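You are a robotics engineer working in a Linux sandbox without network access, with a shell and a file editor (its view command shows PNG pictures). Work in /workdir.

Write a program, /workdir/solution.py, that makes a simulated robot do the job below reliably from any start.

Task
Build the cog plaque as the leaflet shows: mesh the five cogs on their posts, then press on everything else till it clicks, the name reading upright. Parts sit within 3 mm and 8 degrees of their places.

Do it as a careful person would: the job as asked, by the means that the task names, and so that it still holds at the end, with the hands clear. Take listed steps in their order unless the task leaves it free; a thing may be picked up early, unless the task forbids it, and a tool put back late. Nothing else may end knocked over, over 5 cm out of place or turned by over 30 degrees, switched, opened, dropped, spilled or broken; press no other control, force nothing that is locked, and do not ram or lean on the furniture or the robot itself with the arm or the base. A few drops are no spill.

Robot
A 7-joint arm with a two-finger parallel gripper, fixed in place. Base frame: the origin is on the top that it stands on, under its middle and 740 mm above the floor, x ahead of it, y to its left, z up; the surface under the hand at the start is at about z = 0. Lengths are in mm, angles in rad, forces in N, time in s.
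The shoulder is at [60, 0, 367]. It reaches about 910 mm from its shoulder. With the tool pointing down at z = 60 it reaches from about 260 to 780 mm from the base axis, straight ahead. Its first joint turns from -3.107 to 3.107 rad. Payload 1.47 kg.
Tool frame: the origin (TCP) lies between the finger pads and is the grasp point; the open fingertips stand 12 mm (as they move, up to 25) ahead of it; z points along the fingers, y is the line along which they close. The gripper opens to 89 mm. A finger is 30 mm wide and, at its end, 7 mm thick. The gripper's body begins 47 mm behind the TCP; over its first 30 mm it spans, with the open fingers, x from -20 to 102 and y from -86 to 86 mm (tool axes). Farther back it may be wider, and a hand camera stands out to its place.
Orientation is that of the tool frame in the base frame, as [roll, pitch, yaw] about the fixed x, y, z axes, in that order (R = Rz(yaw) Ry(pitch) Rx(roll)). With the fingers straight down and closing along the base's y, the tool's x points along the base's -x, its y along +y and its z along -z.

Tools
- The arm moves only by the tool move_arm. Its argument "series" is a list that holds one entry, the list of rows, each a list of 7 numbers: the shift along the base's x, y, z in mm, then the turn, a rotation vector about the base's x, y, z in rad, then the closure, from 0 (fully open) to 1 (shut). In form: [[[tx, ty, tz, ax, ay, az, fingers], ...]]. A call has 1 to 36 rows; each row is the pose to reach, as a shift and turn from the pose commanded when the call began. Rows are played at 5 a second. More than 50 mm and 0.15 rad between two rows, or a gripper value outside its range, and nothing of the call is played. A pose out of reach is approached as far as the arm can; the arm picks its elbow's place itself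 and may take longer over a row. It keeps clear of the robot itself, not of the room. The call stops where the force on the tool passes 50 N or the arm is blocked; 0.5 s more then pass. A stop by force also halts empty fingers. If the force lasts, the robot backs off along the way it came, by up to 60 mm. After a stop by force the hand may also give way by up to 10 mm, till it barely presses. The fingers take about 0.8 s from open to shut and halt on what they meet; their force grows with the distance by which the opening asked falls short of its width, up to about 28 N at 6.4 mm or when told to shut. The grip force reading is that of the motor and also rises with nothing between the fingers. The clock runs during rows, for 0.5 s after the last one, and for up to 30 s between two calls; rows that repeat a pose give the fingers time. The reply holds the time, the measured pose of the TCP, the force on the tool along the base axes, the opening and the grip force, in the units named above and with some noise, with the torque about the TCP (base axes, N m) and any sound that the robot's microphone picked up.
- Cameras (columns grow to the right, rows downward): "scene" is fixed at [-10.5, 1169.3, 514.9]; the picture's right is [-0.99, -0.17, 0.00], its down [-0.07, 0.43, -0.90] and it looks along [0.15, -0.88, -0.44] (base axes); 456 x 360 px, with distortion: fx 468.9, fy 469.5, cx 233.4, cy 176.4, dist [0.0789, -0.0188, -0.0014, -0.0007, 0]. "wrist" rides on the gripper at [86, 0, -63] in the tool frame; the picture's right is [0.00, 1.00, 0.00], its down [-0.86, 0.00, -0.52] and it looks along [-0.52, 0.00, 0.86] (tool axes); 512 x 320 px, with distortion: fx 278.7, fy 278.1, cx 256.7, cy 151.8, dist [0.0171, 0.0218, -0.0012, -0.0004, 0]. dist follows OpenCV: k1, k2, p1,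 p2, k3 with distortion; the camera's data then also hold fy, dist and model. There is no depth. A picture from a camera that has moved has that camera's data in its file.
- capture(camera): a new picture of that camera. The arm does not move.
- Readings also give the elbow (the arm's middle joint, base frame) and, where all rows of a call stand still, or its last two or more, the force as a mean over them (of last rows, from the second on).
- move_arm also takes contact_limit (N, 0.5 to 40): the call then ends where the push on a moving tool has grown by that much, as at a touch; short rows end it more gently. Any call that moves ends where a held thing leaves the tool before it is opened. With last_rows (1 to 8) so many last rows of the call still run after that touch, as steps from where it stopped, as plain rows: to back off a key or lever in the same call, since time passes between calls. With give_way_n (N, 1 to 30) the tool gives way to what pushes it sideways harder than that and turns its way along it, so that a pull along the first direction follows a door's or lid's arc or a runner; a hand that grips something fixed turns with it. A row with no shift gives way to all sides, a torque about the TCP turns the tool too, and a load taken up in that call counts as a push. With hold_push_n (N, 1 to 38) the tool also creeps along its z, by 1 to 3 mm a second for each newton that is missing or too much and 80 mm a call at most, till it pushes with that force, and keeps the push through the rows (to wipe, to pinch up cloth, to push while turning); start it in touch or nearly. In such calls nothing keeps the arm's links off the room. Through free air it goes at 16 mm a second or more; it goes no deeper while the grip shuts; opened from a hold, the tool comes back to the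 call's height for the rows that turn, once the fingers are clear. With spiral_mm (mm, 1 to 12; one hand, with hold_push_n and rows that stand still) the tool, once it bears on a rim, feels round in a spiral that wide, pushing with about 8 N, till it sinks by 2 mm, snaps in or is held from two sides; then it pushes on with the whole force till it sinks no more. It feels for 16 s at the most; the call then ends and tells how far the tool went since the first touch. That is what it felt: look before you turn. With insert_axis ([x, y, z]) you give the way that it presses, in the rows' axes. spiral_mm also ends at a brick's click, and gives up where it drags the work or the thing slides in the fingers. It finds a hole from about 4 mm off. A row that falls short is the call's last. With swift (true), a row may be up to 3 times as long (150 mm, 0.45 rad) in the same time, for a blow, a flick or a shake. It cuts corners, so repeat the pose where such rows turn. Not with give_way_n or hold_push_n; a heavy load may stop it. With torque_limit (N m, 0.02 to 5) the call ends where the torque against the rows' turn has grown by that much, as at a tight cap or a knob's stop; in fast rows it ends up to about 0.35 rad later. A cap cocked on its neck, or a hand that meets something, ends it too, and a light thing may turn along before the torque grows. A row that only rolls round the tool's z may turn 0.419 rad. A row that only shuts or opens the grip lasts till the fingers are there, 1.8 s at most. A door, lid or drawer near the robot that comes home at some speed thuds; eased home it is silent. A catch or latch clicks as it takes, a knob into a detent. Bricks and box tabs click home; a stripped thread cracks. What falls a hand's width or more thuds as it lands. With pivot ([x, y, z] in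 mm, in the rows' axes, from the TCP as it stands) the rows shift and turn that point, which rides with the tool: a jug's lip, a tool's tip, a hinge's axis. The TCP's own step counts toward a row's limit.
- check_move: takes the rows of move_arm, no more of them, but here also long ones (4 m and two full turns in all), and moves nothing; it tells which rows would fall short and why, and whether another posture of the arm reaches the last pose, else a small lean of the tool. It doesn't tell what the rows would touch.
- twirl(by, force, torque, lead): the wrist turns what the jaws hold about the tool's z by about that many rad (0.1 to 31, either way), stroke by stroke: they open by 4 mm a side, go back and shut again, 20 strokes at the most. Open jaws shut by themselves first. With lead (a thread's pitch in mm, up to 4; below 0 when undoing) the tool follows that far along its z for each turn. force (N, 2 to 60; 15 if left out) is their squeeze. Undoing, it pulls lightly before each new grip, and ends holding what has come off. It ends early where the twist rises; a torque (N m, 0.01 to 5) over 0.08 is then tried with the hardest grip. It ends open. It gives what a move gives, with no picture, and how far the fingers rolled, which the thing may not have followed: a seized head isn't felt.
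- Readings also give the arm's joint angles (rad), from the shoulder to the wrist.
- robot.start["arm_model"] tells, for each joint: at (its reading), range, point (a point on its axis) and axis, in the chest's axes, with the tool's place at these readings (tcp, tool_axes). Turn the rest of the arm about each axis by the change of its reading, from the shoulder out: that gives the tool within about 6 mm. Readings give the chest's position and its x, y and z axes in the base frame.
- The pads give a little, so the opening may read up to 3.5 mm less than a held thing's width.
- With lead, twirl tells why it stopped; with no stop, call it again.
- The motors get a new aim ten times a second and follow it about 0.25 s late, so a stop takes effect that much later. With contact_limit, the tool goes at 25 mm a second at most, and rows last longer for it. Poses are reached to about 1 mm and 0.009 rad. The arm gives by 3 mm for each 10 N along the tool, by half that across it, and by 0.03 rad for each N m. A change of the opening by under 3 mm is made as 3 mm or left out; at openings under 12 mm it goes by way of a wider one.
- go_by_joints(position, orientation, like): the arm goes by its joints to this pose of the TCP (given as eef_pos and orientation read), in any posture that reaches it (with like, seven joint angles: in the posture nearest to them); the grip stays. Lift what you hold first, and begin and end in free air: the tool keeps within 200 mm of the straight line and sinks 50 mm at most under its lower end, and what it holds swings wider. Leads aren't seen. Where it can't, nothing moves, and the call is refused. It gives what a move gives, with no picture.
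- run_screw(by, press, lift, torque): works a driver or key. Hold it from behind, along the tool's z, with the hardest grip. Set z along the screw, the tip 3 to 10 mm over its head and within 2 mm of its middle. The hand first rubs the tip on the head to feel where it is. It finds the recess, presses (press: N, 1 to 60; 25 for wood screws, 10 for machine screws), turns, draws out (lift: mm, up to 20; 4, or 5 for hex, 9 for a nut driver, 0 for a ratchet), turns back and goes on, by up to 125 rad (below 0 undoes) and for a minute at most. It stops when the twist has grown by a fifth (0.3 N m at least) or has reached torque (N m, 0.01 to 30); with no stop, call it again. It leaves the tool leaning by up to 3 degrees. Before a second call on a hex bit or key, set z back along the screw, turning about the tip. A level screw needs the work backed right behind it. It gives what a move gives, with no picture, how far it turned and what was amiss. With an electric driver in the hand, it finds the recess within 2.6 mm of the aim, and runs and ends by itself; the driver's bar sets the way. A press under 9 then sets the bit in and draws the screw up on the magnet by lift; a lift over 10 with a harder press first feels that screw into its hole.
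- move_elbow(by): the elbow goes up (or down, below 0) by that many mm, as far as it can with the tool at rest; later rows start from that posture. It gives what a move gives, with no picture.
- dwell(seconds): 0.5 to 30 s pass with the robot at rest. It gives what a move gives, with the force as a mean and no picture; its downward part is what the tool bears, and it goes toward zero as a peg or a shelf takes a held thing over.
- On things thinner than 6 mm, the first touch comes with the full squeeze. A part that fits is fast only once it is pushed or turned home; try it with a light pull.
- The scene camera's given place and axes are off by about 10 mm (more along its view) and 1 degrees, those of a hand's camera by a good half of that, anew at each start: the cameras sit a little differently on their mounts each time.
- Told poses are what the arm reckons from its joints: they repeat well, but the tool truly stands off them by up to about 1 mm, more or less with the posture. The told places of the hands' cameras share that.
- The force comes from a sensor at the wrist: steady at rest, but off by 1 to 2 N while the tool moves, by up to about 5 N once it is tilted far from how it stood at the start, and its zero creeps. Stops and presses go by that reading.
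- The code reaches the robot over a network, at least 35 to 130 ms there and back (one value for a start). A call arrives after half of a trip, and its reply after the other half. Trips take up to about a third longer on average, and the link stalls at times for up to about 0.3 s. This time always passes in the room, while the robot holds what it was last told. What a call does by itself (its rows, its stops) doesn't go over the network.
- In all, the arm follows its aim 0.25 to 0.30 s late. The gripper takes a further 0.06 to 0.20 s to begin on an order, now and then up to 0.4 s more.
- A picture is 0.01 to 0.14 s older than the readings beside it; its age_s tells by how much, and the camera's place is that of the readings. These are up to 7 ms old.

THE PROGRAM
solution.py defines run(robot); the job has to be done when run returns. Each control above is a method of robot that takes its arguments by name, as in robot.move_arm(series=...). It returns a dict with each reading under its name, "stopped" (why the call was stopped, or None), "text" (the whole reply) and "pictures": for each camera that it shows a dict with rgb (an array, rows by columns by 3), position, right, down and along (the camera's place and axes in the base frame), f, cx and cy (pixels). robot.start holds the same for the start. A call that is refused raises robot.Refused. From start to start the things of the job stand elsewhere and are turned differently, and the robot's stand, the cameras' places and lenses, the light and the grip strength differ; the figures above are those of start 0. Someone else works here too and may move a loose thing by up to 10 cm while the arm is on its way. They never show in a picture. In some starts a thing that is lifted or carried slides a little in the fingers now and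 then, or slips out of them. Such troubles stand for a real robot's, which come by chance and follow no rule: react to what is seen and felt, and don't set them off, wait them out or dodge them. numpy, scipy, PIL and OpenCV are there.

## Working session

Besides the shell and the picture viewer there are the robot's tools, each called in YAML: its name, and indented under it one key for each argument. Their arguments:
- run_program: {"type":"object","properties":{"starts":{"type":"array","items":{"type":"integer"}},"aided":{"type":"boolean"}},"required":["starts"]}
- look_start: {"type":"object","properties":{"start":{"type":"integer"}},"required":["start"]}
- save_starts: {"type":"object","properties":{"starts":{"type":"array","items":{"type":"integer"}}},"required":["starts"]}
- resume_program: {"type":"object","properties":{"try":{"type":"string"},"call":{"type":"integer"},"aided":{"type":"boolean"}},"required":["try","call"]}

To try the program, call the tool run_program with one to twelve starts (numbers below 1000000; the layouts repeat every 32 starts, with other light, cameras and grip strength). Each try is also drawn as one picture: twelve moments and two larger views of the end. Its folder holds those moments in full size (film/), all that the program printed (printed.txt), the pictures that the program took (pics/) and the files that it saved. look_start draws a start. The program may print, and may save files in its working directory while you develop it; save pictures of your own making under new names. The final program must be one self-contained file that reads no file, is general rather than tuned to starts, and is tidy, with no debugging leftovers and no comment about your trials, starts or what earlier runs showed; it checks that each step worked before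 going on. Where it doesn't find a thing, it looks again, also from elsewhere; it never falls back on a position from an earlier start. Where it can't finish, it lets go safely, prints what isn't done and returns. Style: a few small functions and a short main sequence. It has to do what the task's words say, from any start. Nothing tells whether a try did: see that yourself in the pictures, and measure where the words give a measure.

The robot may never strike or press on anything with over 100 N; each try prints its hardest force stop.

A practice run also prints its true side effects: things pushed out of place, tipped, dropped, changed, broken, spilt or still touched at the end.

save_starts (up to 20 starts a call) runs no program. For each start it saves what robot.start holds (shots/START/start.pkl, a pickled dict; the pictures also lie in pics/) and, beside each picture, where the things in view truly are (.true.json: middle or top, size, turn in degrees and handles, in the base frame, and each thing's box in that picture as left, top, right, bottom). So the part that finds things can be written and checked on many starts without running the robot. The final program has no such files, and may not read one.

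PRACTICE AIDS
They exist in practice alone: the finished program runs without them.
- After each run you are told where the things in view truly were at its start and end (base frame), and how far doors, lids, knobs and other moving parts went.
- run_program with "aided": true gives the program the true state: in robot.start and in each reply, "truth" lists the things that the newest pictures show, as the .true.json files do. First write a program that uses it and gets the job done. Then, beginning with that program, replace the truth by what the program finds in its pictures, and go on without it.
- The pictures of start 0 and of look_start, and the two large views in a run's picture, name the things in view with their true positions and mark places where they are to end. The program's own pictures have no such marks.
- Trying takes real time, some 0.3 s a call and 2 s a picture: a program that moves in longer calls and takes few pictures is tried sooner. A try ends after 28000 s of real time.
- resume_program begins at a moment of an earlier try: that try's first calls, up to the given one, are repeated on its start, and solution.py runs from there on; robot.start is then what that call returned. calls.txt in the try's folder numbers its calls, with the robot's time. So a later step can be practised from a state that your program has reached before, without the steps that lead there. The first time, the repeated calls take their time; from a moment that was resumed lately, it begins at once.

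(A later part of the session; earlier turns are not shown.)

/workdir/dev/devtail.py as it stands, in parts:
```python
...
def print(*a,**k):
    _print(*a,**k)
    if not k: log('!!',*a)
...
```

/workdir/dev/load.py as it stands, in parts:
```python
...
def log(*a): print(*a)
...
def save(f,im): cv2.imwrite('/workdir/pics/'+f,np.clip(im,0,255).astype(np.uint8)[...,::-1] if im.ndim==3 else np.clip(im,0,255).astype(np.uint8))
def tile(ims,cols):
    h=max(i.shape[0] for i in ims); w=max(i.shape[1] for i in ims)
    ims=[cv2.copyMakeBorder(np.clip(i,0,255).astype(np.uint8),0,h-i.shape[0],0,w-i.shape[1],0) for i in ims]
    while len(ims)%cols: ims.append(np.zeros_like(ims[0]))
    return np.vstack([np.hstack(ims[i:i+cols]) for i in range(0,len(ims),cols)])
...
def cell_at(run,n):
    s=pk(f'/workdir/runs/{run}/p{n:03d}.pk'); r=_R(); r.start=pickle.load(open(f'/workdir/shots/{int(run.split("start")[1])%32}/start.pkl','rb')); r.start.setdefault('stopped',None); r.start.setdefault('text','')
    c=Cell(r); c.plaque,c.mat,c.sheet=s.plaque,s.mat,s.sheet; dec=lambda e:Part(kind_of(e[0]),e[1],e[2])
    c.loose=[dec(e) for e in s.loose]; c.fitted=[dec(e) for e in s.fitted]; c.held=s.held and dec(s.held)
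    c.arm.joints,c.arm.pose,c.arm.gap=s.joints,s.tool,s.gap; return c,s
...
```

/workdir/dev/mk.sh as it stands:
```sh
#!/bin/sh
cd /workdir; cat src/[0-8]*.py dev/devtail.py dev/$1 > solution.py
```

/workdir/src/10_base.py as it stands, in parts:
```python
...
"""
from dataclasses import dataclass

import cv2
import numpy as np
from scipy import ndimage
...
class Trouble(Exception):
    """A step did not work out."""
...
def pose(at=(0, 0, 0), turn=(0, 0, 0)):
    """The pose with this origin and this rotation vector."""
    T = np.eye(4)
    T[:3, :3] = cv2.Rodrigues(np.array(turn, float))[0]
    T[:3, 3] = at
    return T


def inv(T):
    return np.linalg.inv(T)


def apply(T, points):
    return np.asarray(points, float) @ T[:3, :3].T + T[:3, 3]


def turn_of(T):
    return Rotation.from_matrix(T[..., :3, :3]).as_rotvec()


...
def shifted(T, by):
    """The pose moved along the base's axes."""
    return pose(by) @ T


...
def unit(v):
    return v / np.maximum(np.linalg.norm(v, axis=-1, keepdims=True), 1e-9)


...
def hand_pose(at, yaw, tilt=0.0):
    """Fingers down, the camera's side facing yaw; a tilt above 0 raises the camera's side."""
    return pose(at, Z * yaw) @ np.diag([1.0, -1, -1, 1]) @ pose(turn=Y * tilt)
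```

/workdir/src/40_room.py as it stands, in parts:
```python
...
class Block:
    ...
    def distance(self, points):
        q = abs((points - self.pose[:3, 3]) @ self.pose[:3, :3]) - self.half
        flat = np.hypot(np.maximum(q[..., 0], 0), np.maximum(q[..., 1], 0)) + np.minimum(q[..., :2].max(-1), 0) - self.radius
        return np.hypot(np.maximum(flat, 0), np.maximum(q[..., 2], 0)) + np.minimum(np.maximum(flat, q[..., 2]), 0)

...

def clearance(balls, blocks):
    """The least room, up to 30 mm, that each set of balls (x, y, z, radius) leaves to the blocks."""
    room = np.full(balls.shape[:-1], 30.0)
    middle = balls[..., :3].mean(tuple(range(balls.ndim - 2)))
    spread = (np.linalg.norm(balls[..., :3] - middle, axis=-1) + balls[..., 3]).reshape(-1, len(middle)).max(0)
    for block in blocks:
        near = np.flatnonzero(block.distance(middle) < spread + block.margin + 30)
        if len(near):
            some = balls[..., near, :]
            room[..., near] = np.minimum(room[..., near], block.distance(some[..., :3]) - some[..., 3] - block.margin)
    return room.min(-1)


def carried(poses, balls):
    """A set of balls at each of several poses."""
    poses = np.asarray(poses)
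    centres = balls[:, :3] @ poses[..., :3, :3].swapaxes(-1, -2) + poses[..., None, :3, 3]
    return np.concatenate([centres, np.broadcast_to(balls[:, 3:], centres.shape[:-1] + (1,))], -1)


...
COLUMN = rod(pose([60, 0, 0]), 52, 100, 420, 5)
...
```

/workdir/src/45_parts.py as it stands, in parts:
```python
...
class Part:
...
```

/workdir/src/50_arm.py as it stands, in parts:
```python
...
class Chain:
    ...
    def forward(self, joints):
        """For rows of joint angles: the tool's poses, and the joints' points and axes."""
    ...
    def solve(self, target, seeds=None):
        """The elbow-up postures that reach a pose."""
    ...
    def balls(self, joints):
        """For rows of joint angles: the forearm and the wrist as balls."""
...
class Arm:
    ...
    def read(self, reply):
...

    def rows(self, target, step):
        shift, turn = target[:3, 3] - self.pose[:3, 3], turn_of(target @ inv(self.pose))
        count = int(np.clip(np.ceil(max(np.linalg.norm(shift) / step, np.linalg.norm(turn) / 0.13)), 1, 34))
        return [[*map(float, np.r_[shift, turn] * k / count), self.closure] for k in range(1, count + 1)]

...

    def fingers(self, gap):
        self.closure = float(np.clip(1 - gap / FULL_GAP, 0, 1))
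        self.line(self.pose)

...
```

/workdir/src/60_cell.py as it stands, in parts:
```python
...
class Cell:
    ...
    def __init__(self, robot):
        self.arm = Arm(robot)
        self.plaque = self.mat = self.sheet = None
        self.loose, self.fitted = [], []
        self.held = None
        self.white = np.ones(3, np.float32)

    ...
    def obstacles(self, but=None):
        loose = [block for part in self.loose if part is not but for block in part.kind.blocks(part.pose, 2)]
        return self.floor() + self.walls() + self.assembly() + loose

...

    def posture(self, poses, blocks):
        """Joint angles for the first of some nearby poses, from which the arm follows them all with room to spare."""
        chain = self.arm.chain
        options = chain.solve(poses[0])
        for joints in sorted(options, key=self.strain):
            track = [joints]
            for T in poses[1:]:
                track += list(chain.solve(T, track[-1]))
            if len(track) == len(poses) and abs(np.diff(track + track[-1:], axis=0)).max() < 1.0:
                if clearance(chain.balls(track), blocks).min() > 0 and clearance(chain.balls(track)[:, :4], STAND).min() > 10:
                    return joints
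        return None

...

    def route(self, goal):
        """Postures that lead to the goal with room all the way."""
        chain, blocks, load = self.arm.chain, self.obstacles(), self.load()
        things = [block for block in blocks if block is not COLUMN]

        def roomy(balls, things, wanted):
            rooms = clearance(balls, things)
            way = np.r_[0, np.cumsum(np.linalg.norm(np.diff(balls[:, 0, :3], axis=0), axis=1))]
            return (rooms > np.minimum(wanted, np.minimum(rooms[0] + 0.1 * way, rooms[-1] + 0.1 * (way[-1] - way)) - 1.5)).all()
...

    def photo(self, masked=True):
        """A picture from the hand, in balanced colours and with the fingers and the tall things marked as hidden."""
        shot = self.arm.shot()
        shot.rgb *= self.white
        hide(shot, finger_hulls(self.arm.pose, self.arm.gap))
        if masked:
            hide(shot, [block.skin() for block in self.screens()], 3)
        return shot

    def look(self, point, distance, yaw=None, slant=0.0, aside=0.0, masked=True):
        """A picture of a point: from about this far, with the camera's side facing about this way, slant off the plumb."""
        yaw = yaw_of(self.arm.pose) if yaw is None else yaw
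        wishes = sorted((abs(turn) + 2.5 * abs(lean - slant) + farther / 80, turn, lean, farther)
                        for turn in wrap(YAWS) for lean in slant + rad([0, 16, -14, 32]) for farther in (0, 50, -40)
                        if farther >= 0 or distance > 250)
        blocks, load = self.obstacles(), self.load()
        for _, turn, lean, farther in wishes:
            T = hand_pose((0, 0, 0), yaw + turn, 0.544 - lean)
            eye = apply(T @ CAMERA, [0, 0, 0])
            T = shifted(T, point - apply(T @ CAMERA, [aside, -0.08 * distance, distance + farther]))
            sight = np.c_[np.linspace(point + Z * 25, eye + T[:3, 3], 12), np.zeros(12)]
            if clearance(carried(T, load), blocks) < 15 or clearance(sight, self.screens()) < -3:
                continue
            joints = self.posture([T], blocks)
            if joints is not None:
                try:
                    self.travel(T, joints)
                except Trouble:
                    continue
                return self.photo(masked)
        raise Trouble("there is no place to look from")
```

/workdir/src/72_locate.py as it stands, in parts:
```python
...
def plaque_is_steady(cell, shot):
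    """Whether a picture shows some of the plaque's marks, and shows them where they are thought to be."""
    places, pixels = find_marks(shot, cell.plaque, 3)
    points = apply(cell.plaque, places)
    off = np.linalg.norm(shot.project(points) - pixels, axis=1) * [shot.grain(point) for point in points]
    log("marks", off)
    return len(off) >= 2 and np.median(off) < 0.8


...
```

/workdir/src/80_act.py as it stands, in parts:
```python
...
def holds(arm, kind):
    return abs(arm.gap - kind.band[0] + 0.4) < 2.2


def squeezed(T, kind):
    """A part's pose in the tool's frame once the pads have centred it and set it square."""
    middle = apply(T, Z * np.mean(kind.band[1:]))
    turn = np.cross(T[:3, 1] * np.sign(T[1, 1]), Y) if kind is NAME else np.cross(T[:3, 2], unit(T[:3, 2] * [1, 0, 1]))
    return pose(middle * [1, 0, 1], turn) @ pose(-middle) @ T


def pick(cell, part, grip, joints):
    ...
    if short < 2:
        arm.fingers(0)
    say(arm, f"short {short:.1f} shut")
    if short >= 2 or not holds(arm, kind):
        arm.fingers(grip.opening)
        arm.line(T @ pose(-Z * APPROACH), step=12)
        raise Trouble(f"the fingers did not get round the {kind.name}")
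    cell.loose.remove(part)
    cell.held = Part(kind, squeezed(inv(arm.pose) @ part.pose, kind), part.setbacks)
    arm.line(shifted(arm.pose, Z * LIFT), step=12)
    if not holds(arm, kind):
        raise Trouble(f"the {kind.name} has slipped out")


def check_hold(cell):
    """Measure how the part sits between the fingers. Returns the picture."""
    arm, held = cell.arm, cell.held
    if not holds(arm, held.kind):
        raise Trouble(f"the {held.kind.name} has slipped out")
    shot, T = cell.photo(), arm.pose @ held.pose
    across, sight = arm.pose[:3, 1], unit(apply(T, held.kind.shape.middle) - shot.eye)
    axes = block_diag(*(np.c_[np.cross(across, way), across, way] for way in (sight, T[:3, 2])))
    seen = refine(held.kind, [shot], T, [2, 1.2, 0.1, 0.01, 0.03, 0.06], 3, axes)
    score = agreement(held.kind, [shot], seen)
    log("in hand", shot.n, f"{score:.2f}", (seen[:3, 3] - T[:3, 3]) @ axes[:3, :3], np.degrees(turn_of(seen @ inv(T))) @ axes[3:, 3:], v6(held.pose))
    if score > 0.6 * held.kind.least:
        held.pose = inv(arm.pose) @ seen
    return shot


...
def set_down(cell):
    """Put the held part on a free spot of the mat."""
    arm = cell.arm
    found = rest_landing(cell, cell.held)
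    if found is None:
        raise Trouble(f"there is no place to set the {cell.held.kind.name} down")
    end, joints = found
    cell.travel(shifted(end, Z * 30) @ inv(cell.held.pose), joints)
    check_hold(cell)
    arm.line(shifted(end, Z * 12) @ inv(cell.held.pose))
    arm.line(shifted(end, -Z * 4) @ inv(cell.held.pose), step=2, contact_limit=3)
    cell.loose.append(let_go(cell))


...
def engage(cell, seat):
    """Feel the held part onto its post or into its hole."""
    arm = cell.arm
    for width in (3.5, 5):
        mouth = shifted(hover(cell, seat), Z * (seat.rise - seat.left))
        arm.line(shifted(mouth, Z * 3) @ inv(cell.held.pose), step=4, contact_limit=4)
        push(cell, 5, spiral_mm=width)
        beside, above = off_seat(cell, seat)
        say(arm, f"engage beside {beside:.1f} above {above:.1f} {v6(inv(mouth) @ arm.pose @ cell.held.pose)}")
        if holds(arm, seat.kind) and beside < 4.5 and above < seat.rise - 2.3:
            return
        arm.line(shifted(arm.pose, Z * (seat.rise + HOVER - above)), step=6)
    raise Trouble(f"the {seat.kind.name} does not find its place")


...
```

```bash
cd /workdir; python - <<'E'
import re
def sub(f,a,b):
    s=open(f).read(); assert s.count(a)==1,(f,a,s.count(a)); open(f,'w').write(s.replace(a,b))
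s=open('src/40_room.py').read()
a=s.index('def clearance'); b=s.index('def carried')
s=s[:a]+'''def rooms(balls, blocks):
    """The room, up to 30 mm, that each block leaves to each set of balls (x, y, z, radius)."""
    room = np.full((len(blocks),) + balls.shape[:-2], 30.0)
    middle = balls[..., :3].mean(tuple(range(balls.ndim - 2)))
    spread = (np.linalg.norm(balls[..., :3] - middle, axis=-1) + balls[..., 3]).reshape(-1, len(middle)).max(0)
    for k, block in enumerate(blocks):
        near = balls[..., block.distance(middle) < spread + block.margin + 30, :]
        room[k] = (block.distance(near[..., :3]) - near[..., 3] - block.margin).min(-1, initial=30)
    return room


def clearance(balls, blocks):
    return rooms(balls, blocks).min(0, initial=30)


'''+s[b:]
open('src/40_room.py','w').write(s)

s=open('src/60_cell.py').read()
a=s.index('    def route'); b=s.index('    def photo')
s=s[:a]+'''    def waypoints(self, start, goal):
        """Postures above the start, high over the mat, and above the goal."""
        chain = self.arm.chain

        def raised(joints):
            T = chain.forward(joints)[0][0]
            inward = -unit((T[:3, 3] - chain.points[0]) * [1, 1, 0])
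            return [tuple(q) for up, back in ((50, 0), (60, 50), (120, 0), (120, 80), (120, -80), (200, 0), (200, -100))
                    for q in chain.solve(shifted(T, Z * up + inward * back), joints)]

        over = [(*q[:6], roll) for x in (-150, 150) for q in chain.solve(hand_pose(apply(self.mat, [x, -40, 230]), 0))[:1]
                for roll in np.linspace(start[6], goal[6], 3)]
        return raised(start), over, raised(goal)

    def route(self, goal):
        """The quickest postures that lead to the goal with room all the way, but for what its two ends lack."""
        chain, blocks, load, start = self.arm.chain, self.obstacles(), self.load(), self.arm.joints
        things = [block for block in blocks if block is not COLUMN]

        def spare(track):
            poses = chain.forward(track)[0]
            return poses[:, :3, 3], np.vstack([rooms(carried(poses, load), blocks) - 22, rooms(chain.balls(track), things) - 6])

        @cache
        def free(a, b):
            places, room = spare(np.linspace(a, b, int(abs(np.subtract(b, a)).max() / 0.04) + 3))
            away = np.linalg.norm(places[:, None] - ends, axis=2)
            return (room > np.minimum((tight[:, None] + 0.15 * away - 1.5).min(2), 0)).all()

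        ends, tight = spare([start, goal])
        if free(tuple(start), tuple(goal)):
            return [goal]
        ways = [[tuple(start), *filter(None, stops), tuple(goal)] for stops in product(*([()] + some for some in self.waypoints(start, goal)))]
        for way in sorted(ways, key=lambda way: (abs(np.diff(way, axis=0)).max(1) + 0.8).sum()):
            if all(free(a, b) for a, b in zip(way, way[1:])):
                return np.array(way[1:])
        raise Trouble("there is no free way")

    def travel(self, target, goal):
        """Bring the hand to a pose, in the given posture."""
        arm, start = self.arm, self.arm.joints
        for stop in self.route(goal):
            for joints in np.linspace(start, stop, int(abs(stop - start)[:6].max() / 1.3) + 2)[1:]:
                stopped = arm.swing(joints, target if np.allclose(joints, goal) else arm.chain.forward(joints)[0][0])
                if stopped:
                    raise Trouble(f"the move was stopped: {stopped}")
            start = stop

'''+s[b:]
s=s.replace("        self.held = None\n","        self.held = self.gripped = None\n")
open('src/60_cell.py','w').write(s)
sub('src/10_base.py','from dataclasses import dataclass\n','from dataclasses import dataclass\nfrom functools import cache\nfrom itertools import product\n')

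s=open('src/50_arm.py').read()
a=s.index('    def rows'); b=s.index('    def fingers')
s=s[:a]+'''    def play(self, poses, **options):
        """Go through some poses, five a second. Returns why the move was stopped, or None."""
        rows = [[*map(float, np.r_[T[:3, 3] - self.pose[:3, 3], turn_of(T @ inv(self.pose))]), self.closure] for T in poses]
        return self.read(self.robot.move_arm(series=[rows], **options))

    def line(self, target, step=25, rest=0, **options):
        """Go straight to a pose."""
        at, turn = target[:3, 3], turn_of(target @ inv(self.pose))
        count = int(np.clip(np.ceil(max(np.linalg.norm(at - self.pose[:3, 3]) / step, np.linalg.norm(turn) / 0.13)), 1, 34))
        poses = [pose(place, turn * share) @ pose(turn=turn_of(self.pose))
                 for place, share in zip(np.linspace(self.pose[:3, 3], at, count + 1), np.linspace(0, 1, count + 1))]
        return self.play(poses[1:] + poses[-1:] * rest, **options)

    def swing(self, joints, target):
        """Go to a pose by the joints; where that is refused, take the same way in rows."""
        angles = Rotation.from_matrix(target[:3, :3]).as_euler("xyz")
        try:
            return self.read(self.robot.go_by_joints(position=target[:3, 3].tolist(), orientation=angles.tolist(),
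                                                     like=joints.tolist()))
        except self.robot.Refused:
            log("refused", self.joints, joints)
            poses = self.chain.forward(np.linspace(self.joints, joints, 300))[0]
            steps = np.maximum(np.linalg.norm(np.diff(poses[:, :3, 3], axis=0), axis=1) / 30,
                               np.linalg.norm(turn_of(poses[1:] @ inv(poses[:-1])), axis=1) / 0.11)
            rows = [*poses[1:][np.diff(np.r_[0, np.cumsum(steps)] // 1) > 0], target]
            return next(filter(None, (self.play(rows[k:k + 20]) for k in range(0, len(rows), 20))), None)

'''+s[b:]
open('src/50_arm.py','w').write(s)

sub('src/72_locate.py','np.median(off) < 0.8','np.median(off) < 1.9')
sub('src/80_act.py','''    cell.held = Part(kind, squeezed(inv(arm.pose) @ part.pose, kind), part.setbacks)
''','''    cell.gripped = squeezed(inv(arm.pose) @ part.pose, kind)
    cell.held = Part(kind, cell.gripped, part.setbacks)
''')
sub('src/80_act.py','shot, T = cell.photo(), arm.pose @ held.pose','shot, T = cell.photo(), arm.pose @ cell.gripped')
sub('src/80_act.py','''    arm = cell.arm
    for width in (3.5, 5):''','''    arm, clicks = cell.arm, cell.arm.clicks
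    for width in (3.5, 5):''')
sub('src/80_act.py','if holds(arm, seat.kind) and beside < 4.5 and above < seat.rise - 2.3:','if arm.clicks > clicks or holds(arm, seat.kind) and beside < 4.5 and above < seat.rise - 2.3:')
E
cat > dev/t1.py <<'E'
exec(open('/workdir/dev/load.py').read())
import glob
fs=sorted(glob.glob('/workdir/runs/013_start0/p*.pk')); print(len(fs))
prev=None
for n in range(8,len(fs)):
    c,s=cell_at('013_start0',n); c2,s2=cell_at('013_start0',n+1)
    t=time.time()
    try: r=c.route(s2.joints); k=len(r)
    except Trouble as e: k='X'
    print(n,k,round(time.time()-t,2),end=' | ')
E
python dev/t1.py; head -c 1500 runs/013_start0/calls.txt; ls runs
```

```text
145
8 1 0.0 | 9 1 0.0 | 10 1 0.0 | 11 1 0.0 | 12 X 0.09 | 13 X 0.08 | 14 X 0.09 | 15 1 0.0 | 16 1 0.0 | 17 1 0.02 | 18 1 0.01 | 19 2 0.04 | 20 1 0.01 | 21 1 0.01 | 22 1 0.01 | 23 1 0.01 | 24 1 0.01 | 25 2 0.05 | 26 1 0.01 | 27 1 0.01 | 28 1 0.01 | 29 1 0.01 | 30 1 0.02 | 31 1 0.01 | 32 1 0.01 | 33 1 0.01 | 34 1 0.01 | 35 2 0.05 | 36 1 0.01 | 37 1 0.02 | 38 1 0.01 | 39 1 0.01 | 40 1 0.02 | 41 1 0.01 | 42 1 0.01 | 43 1 0.01 | 44 1 0.04 | 45 1 0.01 | 46 1 0.01 | 47 2 0.22 | 48 2 0.11 | 49 1 0.01 | 50 1 0.01 | 51 2 0.05 | 52 2 0.05 | 53 1 0.01 | 54 1 0.01 | 55 2 0.1 | 56 2 0.06 | 57 2 0.06 | 58 1 0.01 | 59 2 0.07 | 60 1 0.01 | 61 1 0.01 | 62 1 0.01 | 63 2 0.07 | 64 2 0.07 | 65 2 0.07 | 66 3 0.23 | 67 3 0.46 | 68 1 0.01 | 69 1 0.02 | 70 1 0.02 | 71 1 0.01 | 72 1 0.01 | 73 1 0.01 | 74 1 0.01 | 75 1 0.01 | 76 1 0.01 | 77 1 0.01 | 78 1 0.04 | 79 1 0.01 | 80 1 0.01 | 81 2 0.09 | 82 2 0.12 | 83 1 0.01 | 84 1 0.02 | 85 1 0.01 | 86 2 0.09 | 87 2 0.1 | 88 2 0.06 | 89 1 0.02 | 90 1 0.01 | 91 1 0.01 | 92 1 0.01 | 93 1 0.01 | 94 1 0.01 | 95 2 0.16 | 96 2 0.09 | 97 2 0.09 | 98 2 0.06 | 99 1 0.01 | 100 1 0.01 |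 101 2 0.28 | 102 2 0.09 | 103 1 0.01 | 104 1 0.01 | 105 3 0.8 | 106 1 0.01 | 107 1 0.01 | 108 1 0.01 | 109 2 0.06 | 110 2 0.07 | 111 2 0.33 | 112 1 0.01 | 113 1 0.01 | 114 3 0.69 | 115 2 0.07 | 116 2 0.07 | 117 2 0.07 | 118 1 0.04 | 119 1 0.01 | 120 1 0.01 | 121 2 0.44 | 122 2 0.12 | 123 1 0.01 | 124 1 0.01 | 125 2 0.16 | 126 1 0.01 | 127 1 0.01 | 128 1 0.01 | 129 1 0.01 | 130 1 0.01 | 131 1 0.01 | 132 1 0.01 | 133 1 0.01 | 134 1 0.01 | 135 1 0.01 | 136 1 0.01 | 137 1 0.01 | 138 1 0.01 | 139 1 0.01 | 140 1 0.01 | 141 1 0.01 | 142 1 0.01 | 143 1 0.01 | 144 1 0.03 | 1 0.1 s capture
2 2.1 s move_arm
3 8.2 s go_by_joints
4 8.3 s capture
5 10.9 s move_arm
6 12.6 s go_by_joints
7 12.8 s capture
8 14.4 s go_by_joints
9 14.5 s capture
10 16.9 s go_by_joints
11 17.0 s capture
12 19.9 s go_by_joints
13 20.0 s capture
14 24.7 s go_by_joints
15 24.9 s capture
16 31.6 s go_by_joints
17 31.7 s capture
18 36.1 s go_by_joints
19 36.3 s capture
20 38.3 s move_arm
21 40.4 s go_by_joints
22 40.5 s capture
23 42.4 s go_by_joints
24 42.5 s capture
25 43.9 s go_by_joints
26 44.1 s capture
27 46.6 s go_by_joints
28 46.7 s capture
29 48.5 s go_by_joints
30 50.7 s go_by_joints
31 50.8 s capture
32 52.0 s go_by_joints
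33 53.6 s go_by_joints
34 53.8 s capture
35 55.0 s go_by_joints
36 56.1 s go_by_joints
37 56.3 s capture
38 57.5 s go_by_joints
39 57.7 s capture
40 59.1 s go_by_joints
41 59.2 s capture
42 91.7 s go_by_joints
43 94.8 s go_by_joints
44 95.0 s capture
45 97.2 s go_by_joints
46 97.3 s capture
47 99.7 s move_arm
48 102.2 s go_by_joints
49 102.3 s capture
50 103.4 s move_arm
51 104.3 s move_arm
52 106.6 s move_arm
53 107.9 s move_arm
54 109.6 s move_arm
55 110.8 s move_arm
56 112.7 s go_by_joints
57 113.7 s go_by_joints
58 113.8 s capture
59 115.2 s move_arm
60 120.5 s move_arm
61 121.8 s move_arm
62 123.3 s move_arm
63 123.4 s capture
64 125.0 s go_by_joints
65 125.1 s capture
66 127.2 s go_by_joints
67 127.3 s capture
68 129.6 s move_arm
69 130.7 s go_by_joints
70 130.8 s capture
71 132.2 s move_arm
72 133.2 s move_arm
73 134.7 s move_arm
74 135.9 s002_start1
004_start0
005_start0
006_start2
007_start0
008_start0
009_start13
009_start19
010_start0
011_start0
012_start0
013_start0
014_start0
015_start0
016_start0
```

```bash
cd /workdir; cat > dev/t1.py <<'E'
exec(open('/workdir/dev/load.py').read())
for n in (12,13,14):
    c,s=cell_at('013_start0',n); c2,s2=cell_at('013_start0',n+1)
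    ch=c.arm.chain; bl=c.obstacles(); load=c.load()
    for q in (s.joints,s2.joints):
        T=ch.forward(q)[0]; print(n,q,apply(inv(c.mat),T[0,:3,3]),rooms(carried(T,load),bl)[:11,0],rooms(ch.balls(q),bl)[:11,0])
    tr=np.linspace(s.joints,s2.joints,12); print(rooms(carried(ch.forward(tr)[0],load),bl).min(0), rooms(ch.balls(tr),bl).min(0), rooms(ch.balls(tr),bl).argmin(0))
    print([len(w) for w in c.waypoints(s.joints,s2.joints)])
E
python dev/t1.py
```

```text
12 [ 0.81  0.53 -0.02  1.79  0.75  0.87 -1.9 ] [-206.28  127.74  191.81] [30.   30.   30.   30.   30.   30.   30.   30.   30.   28.86 30.  ] [30.   30.   30.   30.   30.   30.   30.   30.   30.   20.92 30.  ]
12 [ 0.23  0.12  0.01  2.35  0.62  0.98 -2.37] [ 94.83 128.8  192.41] [30.   30.   30.   30.   30.   30.   30.   30.   30.   27.81 30.  ] [30.   30.   30.   30.   30.   30.   30.   30.   30.    1.45 30.  ]
[28.86 27.16 25.77 24.68 23.9  23.45 23.32 23.53 24.08 24.97 26.22 27.81] [ 20.92  11.6    3.89  -2.    -6.24  -9.06 -10.62 -10.98 -10.09  -7.81  -4.     1.45] [9 9 9 9 9 9 9 9 9 9 9 9]
[7, 6, 7]
13 [ 0.23  0.12  0.01  2.35  0.62  0.98 -2.37] [ 94.83 128.8  192.41] [30.   30.   30.   30.   30.   30.   30.   30.   30.   27.81 30.  ] [30.   30.   30.   30.   30.   30.   30.   30.   30.    1.45 30.  ]
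13 [-0.31  0.08 -0.04  2.39  0.47  1.09 -2.58] [313.08 122.7  191.89] [30. 30. 30. 30. 30. 30. 30. 30. 30. 30. 30.] [30.   30.   30.   30.   30.   30.   30.   30.   30.    7.76 30.  ]
[27.81 27.84 27.89 27.94 28.01 28.09 28.17 28.27 28.37 28.49 28.87 30.  ] [ 1.45 -1.79 -4.16 -5.74 -6.62 -6.82 -6.35 -5.19 -3.27 -0.52  3.14  7.76] [9 9 9 9 9 9 9 9 9 9 9 9]
[7, 6, 7]
14 [-0.31  0.08 -0.04  2.39  0.47  1.09 -2.58] [313.08 122.7  191.89] [30. 30. 30. 30. 30. 30. 30. 30. 30. 30. 30.] [30.   30.   30.   30.   30.   30.   30.   30.   30.    7.76 30.  ]
14 [-0.38 -0.04 -0.12  2.45  0.21  0.94 -2.56] [413.1  105.39 203.59] [30.   30.   30.   30.   30.   30.   30.   30.   30.   16.33 30.  ] [30. 30. 30. 30. 30. 30. 30. 30. 30. 30. 30.]
[30.   27.3  24.64 22.25 20.16 18.41 17.02 16.02 15.45 15.3  15.6  16.33] [ 7.76  9.81 12.12 14.65 17.4  20.34 23.44 26.71 29.25 30.   30.   30.  ] [9 9 9 9 9 9 9 9 9 0 0 0]
[7, 6, 7]
```

```bash
cd /workdir; cat > dev/t1.py <<'E'
exec(open('/workdir/dev/load.py').read())
for n in (12,14):
    c,s=cell_at('013_start0',n); c2,s2=cell_at('013_start0',n+1)
    ch=c.arm.chain; bl=c.obstacles(); load=c.load()
    a,o,b=c.waypoints(s.joints,s2.joints)
    print(apply(inv(c.mat),ch.balls(s2.joints)[0,:,:3]))
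    for q0,L in((s.joints,a),(s2.joints,b)):
      for q in L:
        tr=np.linspace(q0,q,6); T=ch.forward(tr)[0]; print(n,np.array(q),rooms(carried(T,load),bl).min(0), rooms(ch.balls(tr),bl).min(0), rooms(ch.balls(tr),bl).argmin(0))
E
python dev/t1.py
```

```text
[[ 222.87  122.33  419.4 ]
 [ 191.42  131.15  431.98]
 [ 159.98  139.98  444.57]
 [ 195.21  165.93  417.09]
 [ 201.49   88.83  486.82]
 [ 211.57   46.51  541.66]
 [ 221.64    4.19  596.51]
 [ 231.71  -38.13  651.35]
 [ 240.34  -74.4   698.35]
 [ 254.7  -135.01  652.16]]
12 [ 0.8   0.45 -0.02  1.77  0.69  0.95 -1.82] [ 28.86  18.89   8.9   -1.11 -11.12 -21.14] [ 20.92  11.36   1.87  -7.49 -16.64 -25.3 ] [9 9 9 9 9 9]
12 [ 0.78  0.29 -0.02  1.97  0.71  0.92 -1.86] [ 28.86  15.74   3.16  -8.86 -20.25 -29.4 ] [20.92  9.62  0.28 -6.17 -8.75 -7.08] [9 9 9 9 9 9]
12 [ 0.78  0.37 -0.02  1.7   0.63  1.08 -1.72] [ 28.86   5.18 -18.73 -42.8  -66.96 -71.03] [ 20.92  -1.98 -24.41 -41.16 -40.93 -39.72] [9 9 9 9 9 9]
12 [ 0.76  0.11 -0.02  2.03  0.65  1.02 -1.79] [ 28.86   1.72 -23.96 -46.07 -35.91 -24.13] [ 20.92  -2.61 -17.2  -13.93  -3.48   8.09] [9 9 9 9 9 9]
12 [ 0.79  0.66 -0.02  1.26  0.6   1.2  -1.62] [ 28.86   6.42 -17.03 -41.25 -66.03 -91.14] [ 20.92  -1.89 -24.25 -47.35 -70.98 -88.19] [9 9 9 9 9 9]
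12 [ 0.77  0.31 -0.02  1.55  0.58  1.25 -1.61] [ 28.86  -9.92 -49.65 -78.14 -75.79 -71.02] [ 20.92 -17.05 -46.11 -46.9  -45.35 -41.41] [9 9 9 9 9 9]
12 [ 0.78  0.77 -0.02  0.87  0.56  1.44 -1.47] [  28.86   -8.38  -48.06  -89.12 -128.43 -129.65] [  20.92  -16.19  -54.17  -92.1  -100.05 -102.78] [9 9 9 9 9 9]
12 [ 0.22  0.02  0.01  2.32  0.57  1.1  -2.29] [ 27.81  17.9    7.93  -2.07 -12.12 -22.18] [  1.45  -4.2   -8.15 -15.63 -24.27 -31.63] [9 9 9 9 9 9]
12 [ 0.18 -0.15  0.01  2.47  0.55  1.13 -2.31] [ 27.81  14.44   1.74 -10.03 -18.39 -20.32] [ 1.45  1.34 -3.88 -5.   -0.88  7.18] [9 9 9 9 9 9]
12 [ 0.2  -0.09  0.01  2.23  0.52  1.28 -2.2 ] [ 27.81   4.5  -19.27 -43.38 -67.73 -70.7 ] [  1.45 -11.34 -32.44 -41.8  -40.07 -36.79] [9 9 9 9 9 9]
12 [ 0.13 -0.35  0.01  2.47  0.5   1.32 -2.24] [ 27.81   0.4  -25.4  -33.75 -17.49   0.42] [  1.45  -8.6  -13.52  -0.33  16.1   30.  ] [9 9 9 9 9 0]
12 [ 0.24  0.16  0.01  1.94  0.53  1.3  -2.14] [ 27.81   5.94 -17.15 -41.31 -66.37 -92.19] [   1.45  -23.86  -41.55  -56.2   -80.52 -105.59] [9 9 9 9 9 9]
12 [ 0.18 -0.16  0.01  2.07  0.49  1.48 -2.1 ] [ 27.81  -9.92 -49.32 -83.7  -79.43 -70.68] [  1.45 -25.41 -49.96 -49.85 -45.44 -36.61] [9 9 9 9 9 9]
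12 [ 0.23  0.17  0.01  1.7   0.5   1.5  -2.03] [  27.81   -7.64  -46.    -86.65 -128.94 -159.52] [   1.45  -36.02  -60.96 -100.5  -117.68 -125.55] [9 9 9 9 9 9]
[[ 458.65   46.05  453.31]
 [ 431.27   67.25  458.43]
 [ 403.89   88.44  463.55]
 [ 452.73   97.22  449.14]
 [ 409.26   26.18  510.67]
 [ 387.25  -14.89  562.91]
 [ 365.23  -55.95  615.15]
 [ 343.22  -97.02  667.39]
 [ 324.35 -132.22  712.16]
 [ 295.79 -184.44  662.45]]
14 [-0.32 -0.02 -0.04  2.35  0.43  1.23 -2.51] [ 30.    20.37  10.6    0.93  -8.53 -17.52] [ 7.76  3.13  0.23 -0.63 -2.82 -5.56] [9 9 9 9 9 9]
14 [-0.36 -0.2  -0.04  2.5   0.41  1.26 -2.52] [30.   19.71 12.55  9.7  11.52 17.42] [ 7.76 10.56 17.89 24.48 30.   30.  ] [9 9 9 9 0 0]
14 [-0.33 -0.13 -0.04  2.25  0.4   1.42 -2.43] [ 30.     6.81 -16.56 -37.16 -38.14 -34.93] [  7.76  -2.63  -9.32 -11.44  -9.26  -5.5 ] [9 9 9 9 9 9]
14 [-0.4  -0.39 -0.04  2.49  0.37  1.45 -2.47] [30.    8.32 -0.94  7.97 25.6  30.  ] [ 7.76 11.63 19.73 30.   30.   30.  ] [9 9 9 0 0 0]
14 [-0.29  0.12 -0.04  1.96  0.43  1.44 -2.4 ] [ 30.     6.87 -16.22 -40.37 -65.44 -91.25] [  7.76 -17.34 -34.64 -58.54 -72.69 -84.23] [9 9 9 9 9 9]
14 [-0.34 -0.19 -0.04  2.08  0.39  1.63 -2.36] [ 30.    -8.29 -47.2  -48.05 -43.73 -34.9 ] [  7.76  -8.71 -19.53 -18.71 -13.56  -4.  ] [9 9 9 9 9 9]
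14 [-0.3   0.14 -0.04  1.72  0.42  1.65 -2.31] [  30.     -6.73  -45.11  -85.76 -124.18 -134.24] [   7.76  -28.04  -60.12  -79.12  -93.3  -102.49] [9 9 9 9 9 9]
14 [-0.38 -0.13 -0.12  2.39  0.18  1.09 -2.52] [16.33 10.37  5.77  2.94  2.21  2.81] [30. 30. 30. 30. 30. 30.] [0 0 0 0 0 0]
14 [-0.39 -0.32 -0.12  2.54  0.15  1.13 -2.5 ] [16.33 16.74 21.33 29.2  30.   30.  ] [30. 30. 30. 30. 30. 30.] [0 0 0 0 0 0]
14 [-0.38 -0.22 -0.12  2.27  0.16  1.3  -2.47] [16.33  2.39 -2.16 -2.2  -0.56  2.8 ] [30.   28.32 26.65 26.99 28.98 30.  ] [0 9 9 9 9 0]
14 [-0.4  -0.51 -0.12  2.51  0.12  1.35 -2.46] [16.33 15.04 26.7  30.   30.   30.  ] [30. 30. 30. 30. 30. 30.] [0 0 0 0 0 0]
14 [-0.37  0.04 -0.12  1.98  0.19  1.32 -2.48] [ 16.33 -10.87 -31.64 -46.43 -59.51 -70.83] [ 30.    13.72  -2.93 -17.37 -30.11 -41.12] [0 9 9 9 9 9]
14 [-0.38 -0.26 -0.12  2.07  0.15  1.53 -2.43] [ 16.33  -5.89 -10.54 -10.69  -6.26   2.82] [30.   22.65 18.67 19.05 23.94 30.  ] [0 9 9 9 9 0]
14 [-0.38  0.08 -0.12  1.71  0.19  1.55 -2.44] [ 16.33 -24.11 -47.41 -65.99 -79.94 -89.16] [ 30.     4.12 -18.37 -36.44 -49.92 -58.71] [0 9 9 9 9 9]
```

```bash
cd /workdir; python - <<'E'
exec(open('/workdir/dev/load.py').read())
ims=[]
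for s in range(0,32,2):
    im=cv2.imread(f'shots/{s}/pics/000_scene.png')[:,:,::-1].copy(); im=cv2.resize(im,(380,300)); cv2.putText(im,str(s),(5,20),0,.7,(255,255,0),2); ims.append(im)
save('rooms.png',tile(ims,4))
E
```

```text
(no output)
```

View /workdir/pics/rooms.png

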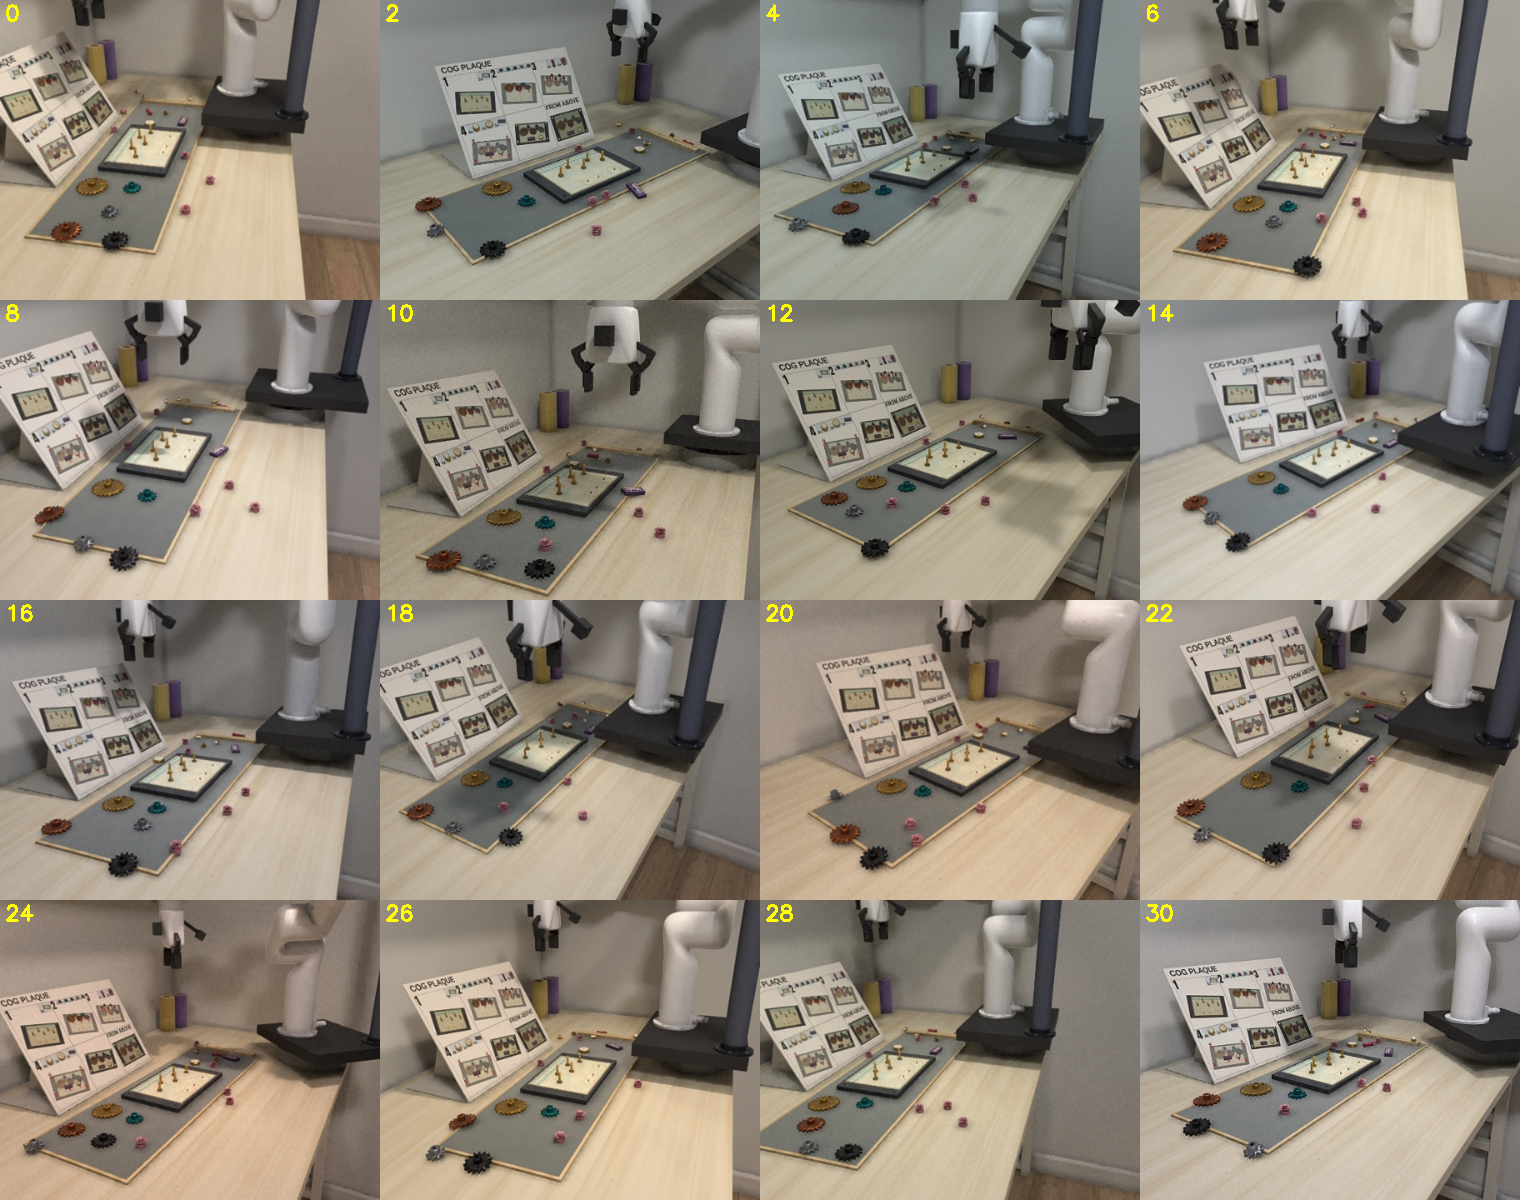

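```bash
cd /workdir; python - <<'E'
def sub(f,a,b):
    s=open(f).read(); assert s.count(a)==1,(f,a,s.count(a)); open(f,'w').write(s.replace(a,b))
sub('src/60_cell.py','''            inward = -unit((T[:3, 3] - chain.points[0]) * [1, 1, 0])
            return [tuple(q) for up, back in ((50, 0), (60, 50), (120, 0), (120, 80), (120, -80), (200, 0), (200, -100))
                    for q in chain.solve(shifted(T, Z * up + inward * back), joints)]
''','''            out, ahead = unit((T[:3, 3] - chain.points[0]) * [1, 1, 0]), self.mat[:3, 1]
            steps = [Z * 50, Z * 120, Z * 200, Z * 60 - out * 50, Z * 120 - out * 80, Z * 120 + out * 80, Z * 200 + out * 100,
                     Z * 15 - ahead * 70, Z * 70 - ahead * 130, Z * 40 + ahead * 80]
            return [tuple(q) for step in steps for q in chain.solve(shifted(T, step), joints)]
''')
sub('src/60_cell.py','0.15 * away - 1.5','0.1 * away - 1.5')
sub('src/60_cell.py','def posture(self, poses, blocks):','def posture(self, poses, blocks, spare=0):')
sub('src/60_cell.py','if clearance(chain.balls(track), blocks).min() > 0 and','if clearance(chain.balls(track), blocks).min() > spare and')
sub('src/60_cell.py','joints = self.posture([T], blocks)','joints = self.posture([T], blocks, 8)')
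E
cat > dev/t1.py <<'E'
exec(open('/workdir/dev/load.py').read())
import glob
fs=sorted(glob.glob('/workdir/runs/013_start0/p*.pk')); print(len(fs))
for n in range(8,len(fs)):
    c,s=cell_at('013_start0',n); c2,s2=cell_at('013_start0',n+1)
    t=time.time()
    try: r=c.route(s2.joints); k=len(r)
    except Trouble as e: k='X'
    if k!=1: print(n,k,round(time.time()-t,2),end=' | ')
E
python dev/t1.py; sh dev/mk.sh none.py
```

```text
145
12 X 0.25 | 13 X 0.1 | 14 2 0.04 | 25 2 0.05 | 35 2 0.06 | 47 2 0.27 | 48 2 0.12 | 51 2 0.09 | 52 2 0.05 | 55 2 0.14 | 56 2 0.08 | 57 2 0.07 | 59 2 0.07 | 63 2 0.07 | 64 2 0.08 | 65 2 0.08 | 66 2 0.11 | 67 3 0.72 | 81 2 0.08 | 82 2 0.1 | 86 2 0.08 | 87 2 0.13 | 88 2 0.09 | 95 2 0.12 | 96 2 0.09 | 97 2 0.09 | 98 2 0.07 | 101 2 0.17 | 102 2 0.1 | 105 3 1.04 | 109 2 0.06 | 110 2 0.08 | 111 2 0.43 | 114 3 1.05 | 115 2 0.07 | 116 2 0.07 | 117 2 0.07 | 121 2 0.53 | 122 2 0.15 | 125 2 0.22 | 
```

```bash
cd /workdir; cat > dev/t1.py <<'E'
exec(open('/workdir/dev/load.py').read())
for n in (13,):
    c,s=cell_at('013_start0',n); c2,s2=cell_at('013_start0',n+1)
    ch=c.arm.chain; bl=c.obstacles(); load=c.load()
    a,o,b=c.waypoints(s.joints,s2.joints)
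    for q0,L in((s.joints,a),(s2.joints,b)):
      for q in L[-3:]:
        tr=np.linspace(q0,q,6); T=ch.forward(tr)[0]; print(n,np.array(q),rooms(carried(T,load),bl).min(0), rooms(ch.balls(tr),bl).min(0), rooms(ch.balls(tr),bl).argmin(0))
E
python dev/t1.py
```

```text
13 [ 0.28 -0.12  0.01  2.58  0.64  0.97 -2.34] [27.81 23.47 20.15 20.04 23.43 29.85] [ 1.45 10.49 17.22 24.55 30.   30.  ] [9 9 9 9 0 0]
13 [ 0.31 -0.46  0.01  2.72  0.58  1.13 -2.18] [27.81  6.67 -1.19 11.28 30.   30.  ] [ 1.45  5.4  17.61 30.   30.   30.  ] [9 9 9 0 0 0]
13 [ 0.18  0.27  0.01  2.02  0.54  1.16 -2.29] [ 27.81  19.91  11.94   3.92  -4.13 -12.19] [  1.45 -15.43 -30.48 -39.88 -47.61 -55.31] [9 9 9 9 9 9]
13 [-0.38 -0.15 -0.04  2.6   0.42  1.13 -2.61] [30.   29.94 30.   30.   30.   30.  ] [ 7.76 17.31 28.5  30.   30.   30.  ] [9 9 9 0 0 0]
13 [-0.49 -0.47 -0.04  2.69  0.33  1.36 -2.59] [30.   20.83 27.77 30.   30.   30.  ] [ 7.76 23.35 30.   30.   30.   30.  ] [9 9 0 0 0 0]
13 [-0.26  0.22 -0.04  2.07  0.46  1.24 -2.47] [ 30.    20.83  12.87   4.86  -3.16 -11.2 ] [  7.76  -8.99 -25.27 -40.24 -49.13 -56.93] [9 9 9 9 9 9]
```

```bash
cd /workdir; python - <<'E'
s=open('src/60_cell.py').read()
a=s.index('    def route'); b=s.index('    def travel')
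s=s[:a]+'''    def route(self, goal):
        """The quickest postures that lead to the goal with room all the way, but for what its two ends lack."""
        chain, blocks, load, start = self.arm.chain, self.obstacles(), self.load(), self.arm.joints
        things = [block for block in blocks if block is not COLUMN]
        wanted = np.c_[[22] * len(blocks) + [6] * len(things)]

        def room_along(track):
            poses = chain.forward(track)[0]
            return poses[:, :3, 3], np.vstack([rooms(carried(poses, load), blocks), rooms(chain.balls(track), things)])

        @cache
        def leeway(a, b):
            """The least share of the wanted room on the way between two postures."""
            places, room = room_along(np.linspace(a, b, int(abs(np.subtract(b, a)).max() / 0.04) + 3))
            excused = (tight[:, None] + 0.1 * np.linalg.norm(places[:, None] - ends, axis=2) - 1.5).min(2)
            return np.where(room > excused, 1, room / wanted).min()

        ends, tight = room_along([start, goal])
        if leeway(tuple(start), tuple(goal)) >= 1:
            return [goal]
        ways = [[tuple(start), *filter(None, stops), tuple(goal)]
                for stops in product(*([()] + some for some in self.waypoints(start, goal)))]
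        ways.sort(key=lambda way: (abs(np.diff(way, axis=0)).max(1) + 0.8).sum())
        for least, way in product((1, 0.4), ways):
            if all(leeway(a, b) >= least for a, b in zip(way, way[1:])):
                return np.array(way[1:])
        raise Trouble("there is no free way")

'''+s[b:]
open('src/60_cell.py','w').write(s)
E
cat > dev/t1.py <<'E'
exec(open('/workdir/dev/load.py').read())
import glob
fs=sorted(glob.glob('/workdir/runs/013_start0/p*.pk')); print(len(fs))
for n in range(8,len(fs)):
    c,s=cell_at('013_start0',n); c2,s2=cell_at('013_start0',n+1)
    t=time.time()
    try: r=c.route(s2.joints); k=len(r)
    except Trouble as e: k='X'
    if k!=1: print(n,k,round(time.time()-t,2),end=' | ')
E
python dev/t1.py; sh dev/mk.sh none.py
```

```text
145
12 3 0.25 | 13 2 0.1 | 14 2 0.04 | 25 2 0.05 | 35 2 0.06 | 47 2 0.26 | 48 2 0.11 | 51 2 0.09 | 52 2 0.05 | 55 2 0.14 | 56 2 0.08 | 57 2 0.07 | 59 2 0.07 | 63 2 0.07 | 64 2 0.08 | 65 2 0.08 | 66 2 0.11 | 67 3 0.72 | 81 2 0.08 | 82 2 0.1 | 86 2 0.08 | 87 2 0.13 | 88 2 0.09 | 95 2 0.12 | 96 2 0.09 | 97 2 0.09 | 98 2 0.07 | 101 2 0.17 | 102 2 0.1 | 105 3 1.04 | 109 2 0.06 | 110 2 0.07 | 111 2 0.43 | 114 3 1.04 | 115 2 0.07 | 116 2 0.07 | 117 2 0.08 | 121 2 0.54 | 122 2 0.16 | 125 2 0.22 | 
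```

run_program:
  starts: [32]

```text
start 32: the program ran to its end; ended at 936 s after 591 calls; force stops 0; side effects: none; picture: runs/017_start32/film.png
truly, at the start (base frame, mm): brass cog middle [349.0, 475.0, 15.0], turned -90.0 degrees; steel cog middle [274.0, 560.0, 15.0], turned -67.0 degrees; copper cog middle [334.0, 631.0, 15.0], turned 71.0 degrees; teal cog middle [257.0, 465.0, 15.0], turned -21.0 degrees; iron cog middle [232.0, 640.0, 15.0], turned 32.0 degrees; pink rose cap middle [165.0, 297.0, 15.0], turned -69.0 degrees; pink rose cap middle [404.0, 184.0, 15.0], turned 96.0 degrees; pink rose cap middle [120.0, 519.0, 9.0], turned -38.0 degrees; pink rose cap middle [430.0, 35.0, 10.0], turned -68.0 degrees; pink rose cap middle [85.0, 394.0, 9.0], turned 113.0 degrees; pearl pin middle [236.0, -136.0, 7.0], turned 9.0 degrees; pearl pin middle [288.0, 27.0, 13.0], turned -113.0 degrees; pearl pin middle [446.0, -165.0, 8.0], turned 96.0 degrees; pearl pin middle [404.0, -123.0, 7.0], turned -142.0 degrees; crank knob middle [342.0, 28.0, 12.0], turned -56.0 degrees; clock dial middle [315.0, 114.0, 11.0], turned 0.0 degrees
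truly, at the end (base frame, mm): brass cog middle [287.0, 342.0, 33.0], turned -90.0 degrees; steel cog middle [311.0, 299.0, 33.0], turned -157.0 degrees; copper cog middle [283.0, 268.0, 33.0], turned -12.0 degrees; teal cog middle [309.0, 233.0, 33.0], turned -127.0 degrees; iron cog middle [287.0, 198.0, 33.0], turned -72.0 degrees; pink rose cap middle [311.0, 299.0, 51.0], turned -122.0 degrees; pink rose cap middle [287.0, 342.0, 51.0], turned -15.0 degrees; pink rose cap middle [284.0, 269.0, 51.0], turned -83.0 degrees; pink rose cap middle [286.0, 198.0, 51.0], turned 75.0 degrees; pink rose cap middle [308.0, 232.0, 51.0], turned 101.0 degrees; pearl pin middle [236.0, -136.0, 7.0], turned 9.0 degrees; pearl pin middle [348.0, 158.0, 23.0], turned -137.0 degrees; pearl pin middle [349.0, 390.0, 23.0], turned 164.0 degrees; pearl pin middle [209.0, 391.0, 23.0], turned 123.0 degrees; crank knob middle [286.0, 318.0, 48.0], turned 72.0 degrees; clock dial middle [315.0, 114.0, 11.0], turned 0.0 degrees
the fingers did not get round the pearl pin; trying again
the fingers did not get round the pearl pin; trying again
the fingers did not get round the pearl pin; trying again
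the fingers did not get round the pearl pin; trying again
the fingers did not get round the pearl pin; trying again
the fingers did not get round the pearl pin; trying again
the fingers did not get round the pearl pin; trying again
the fingers did not get round the pearl pin; trying again
the fingers did not get round the pearl pin; trying again
Stopped: the pearl pin could not be fitted. Not fitted: pearl pin, dial, name plate.
```

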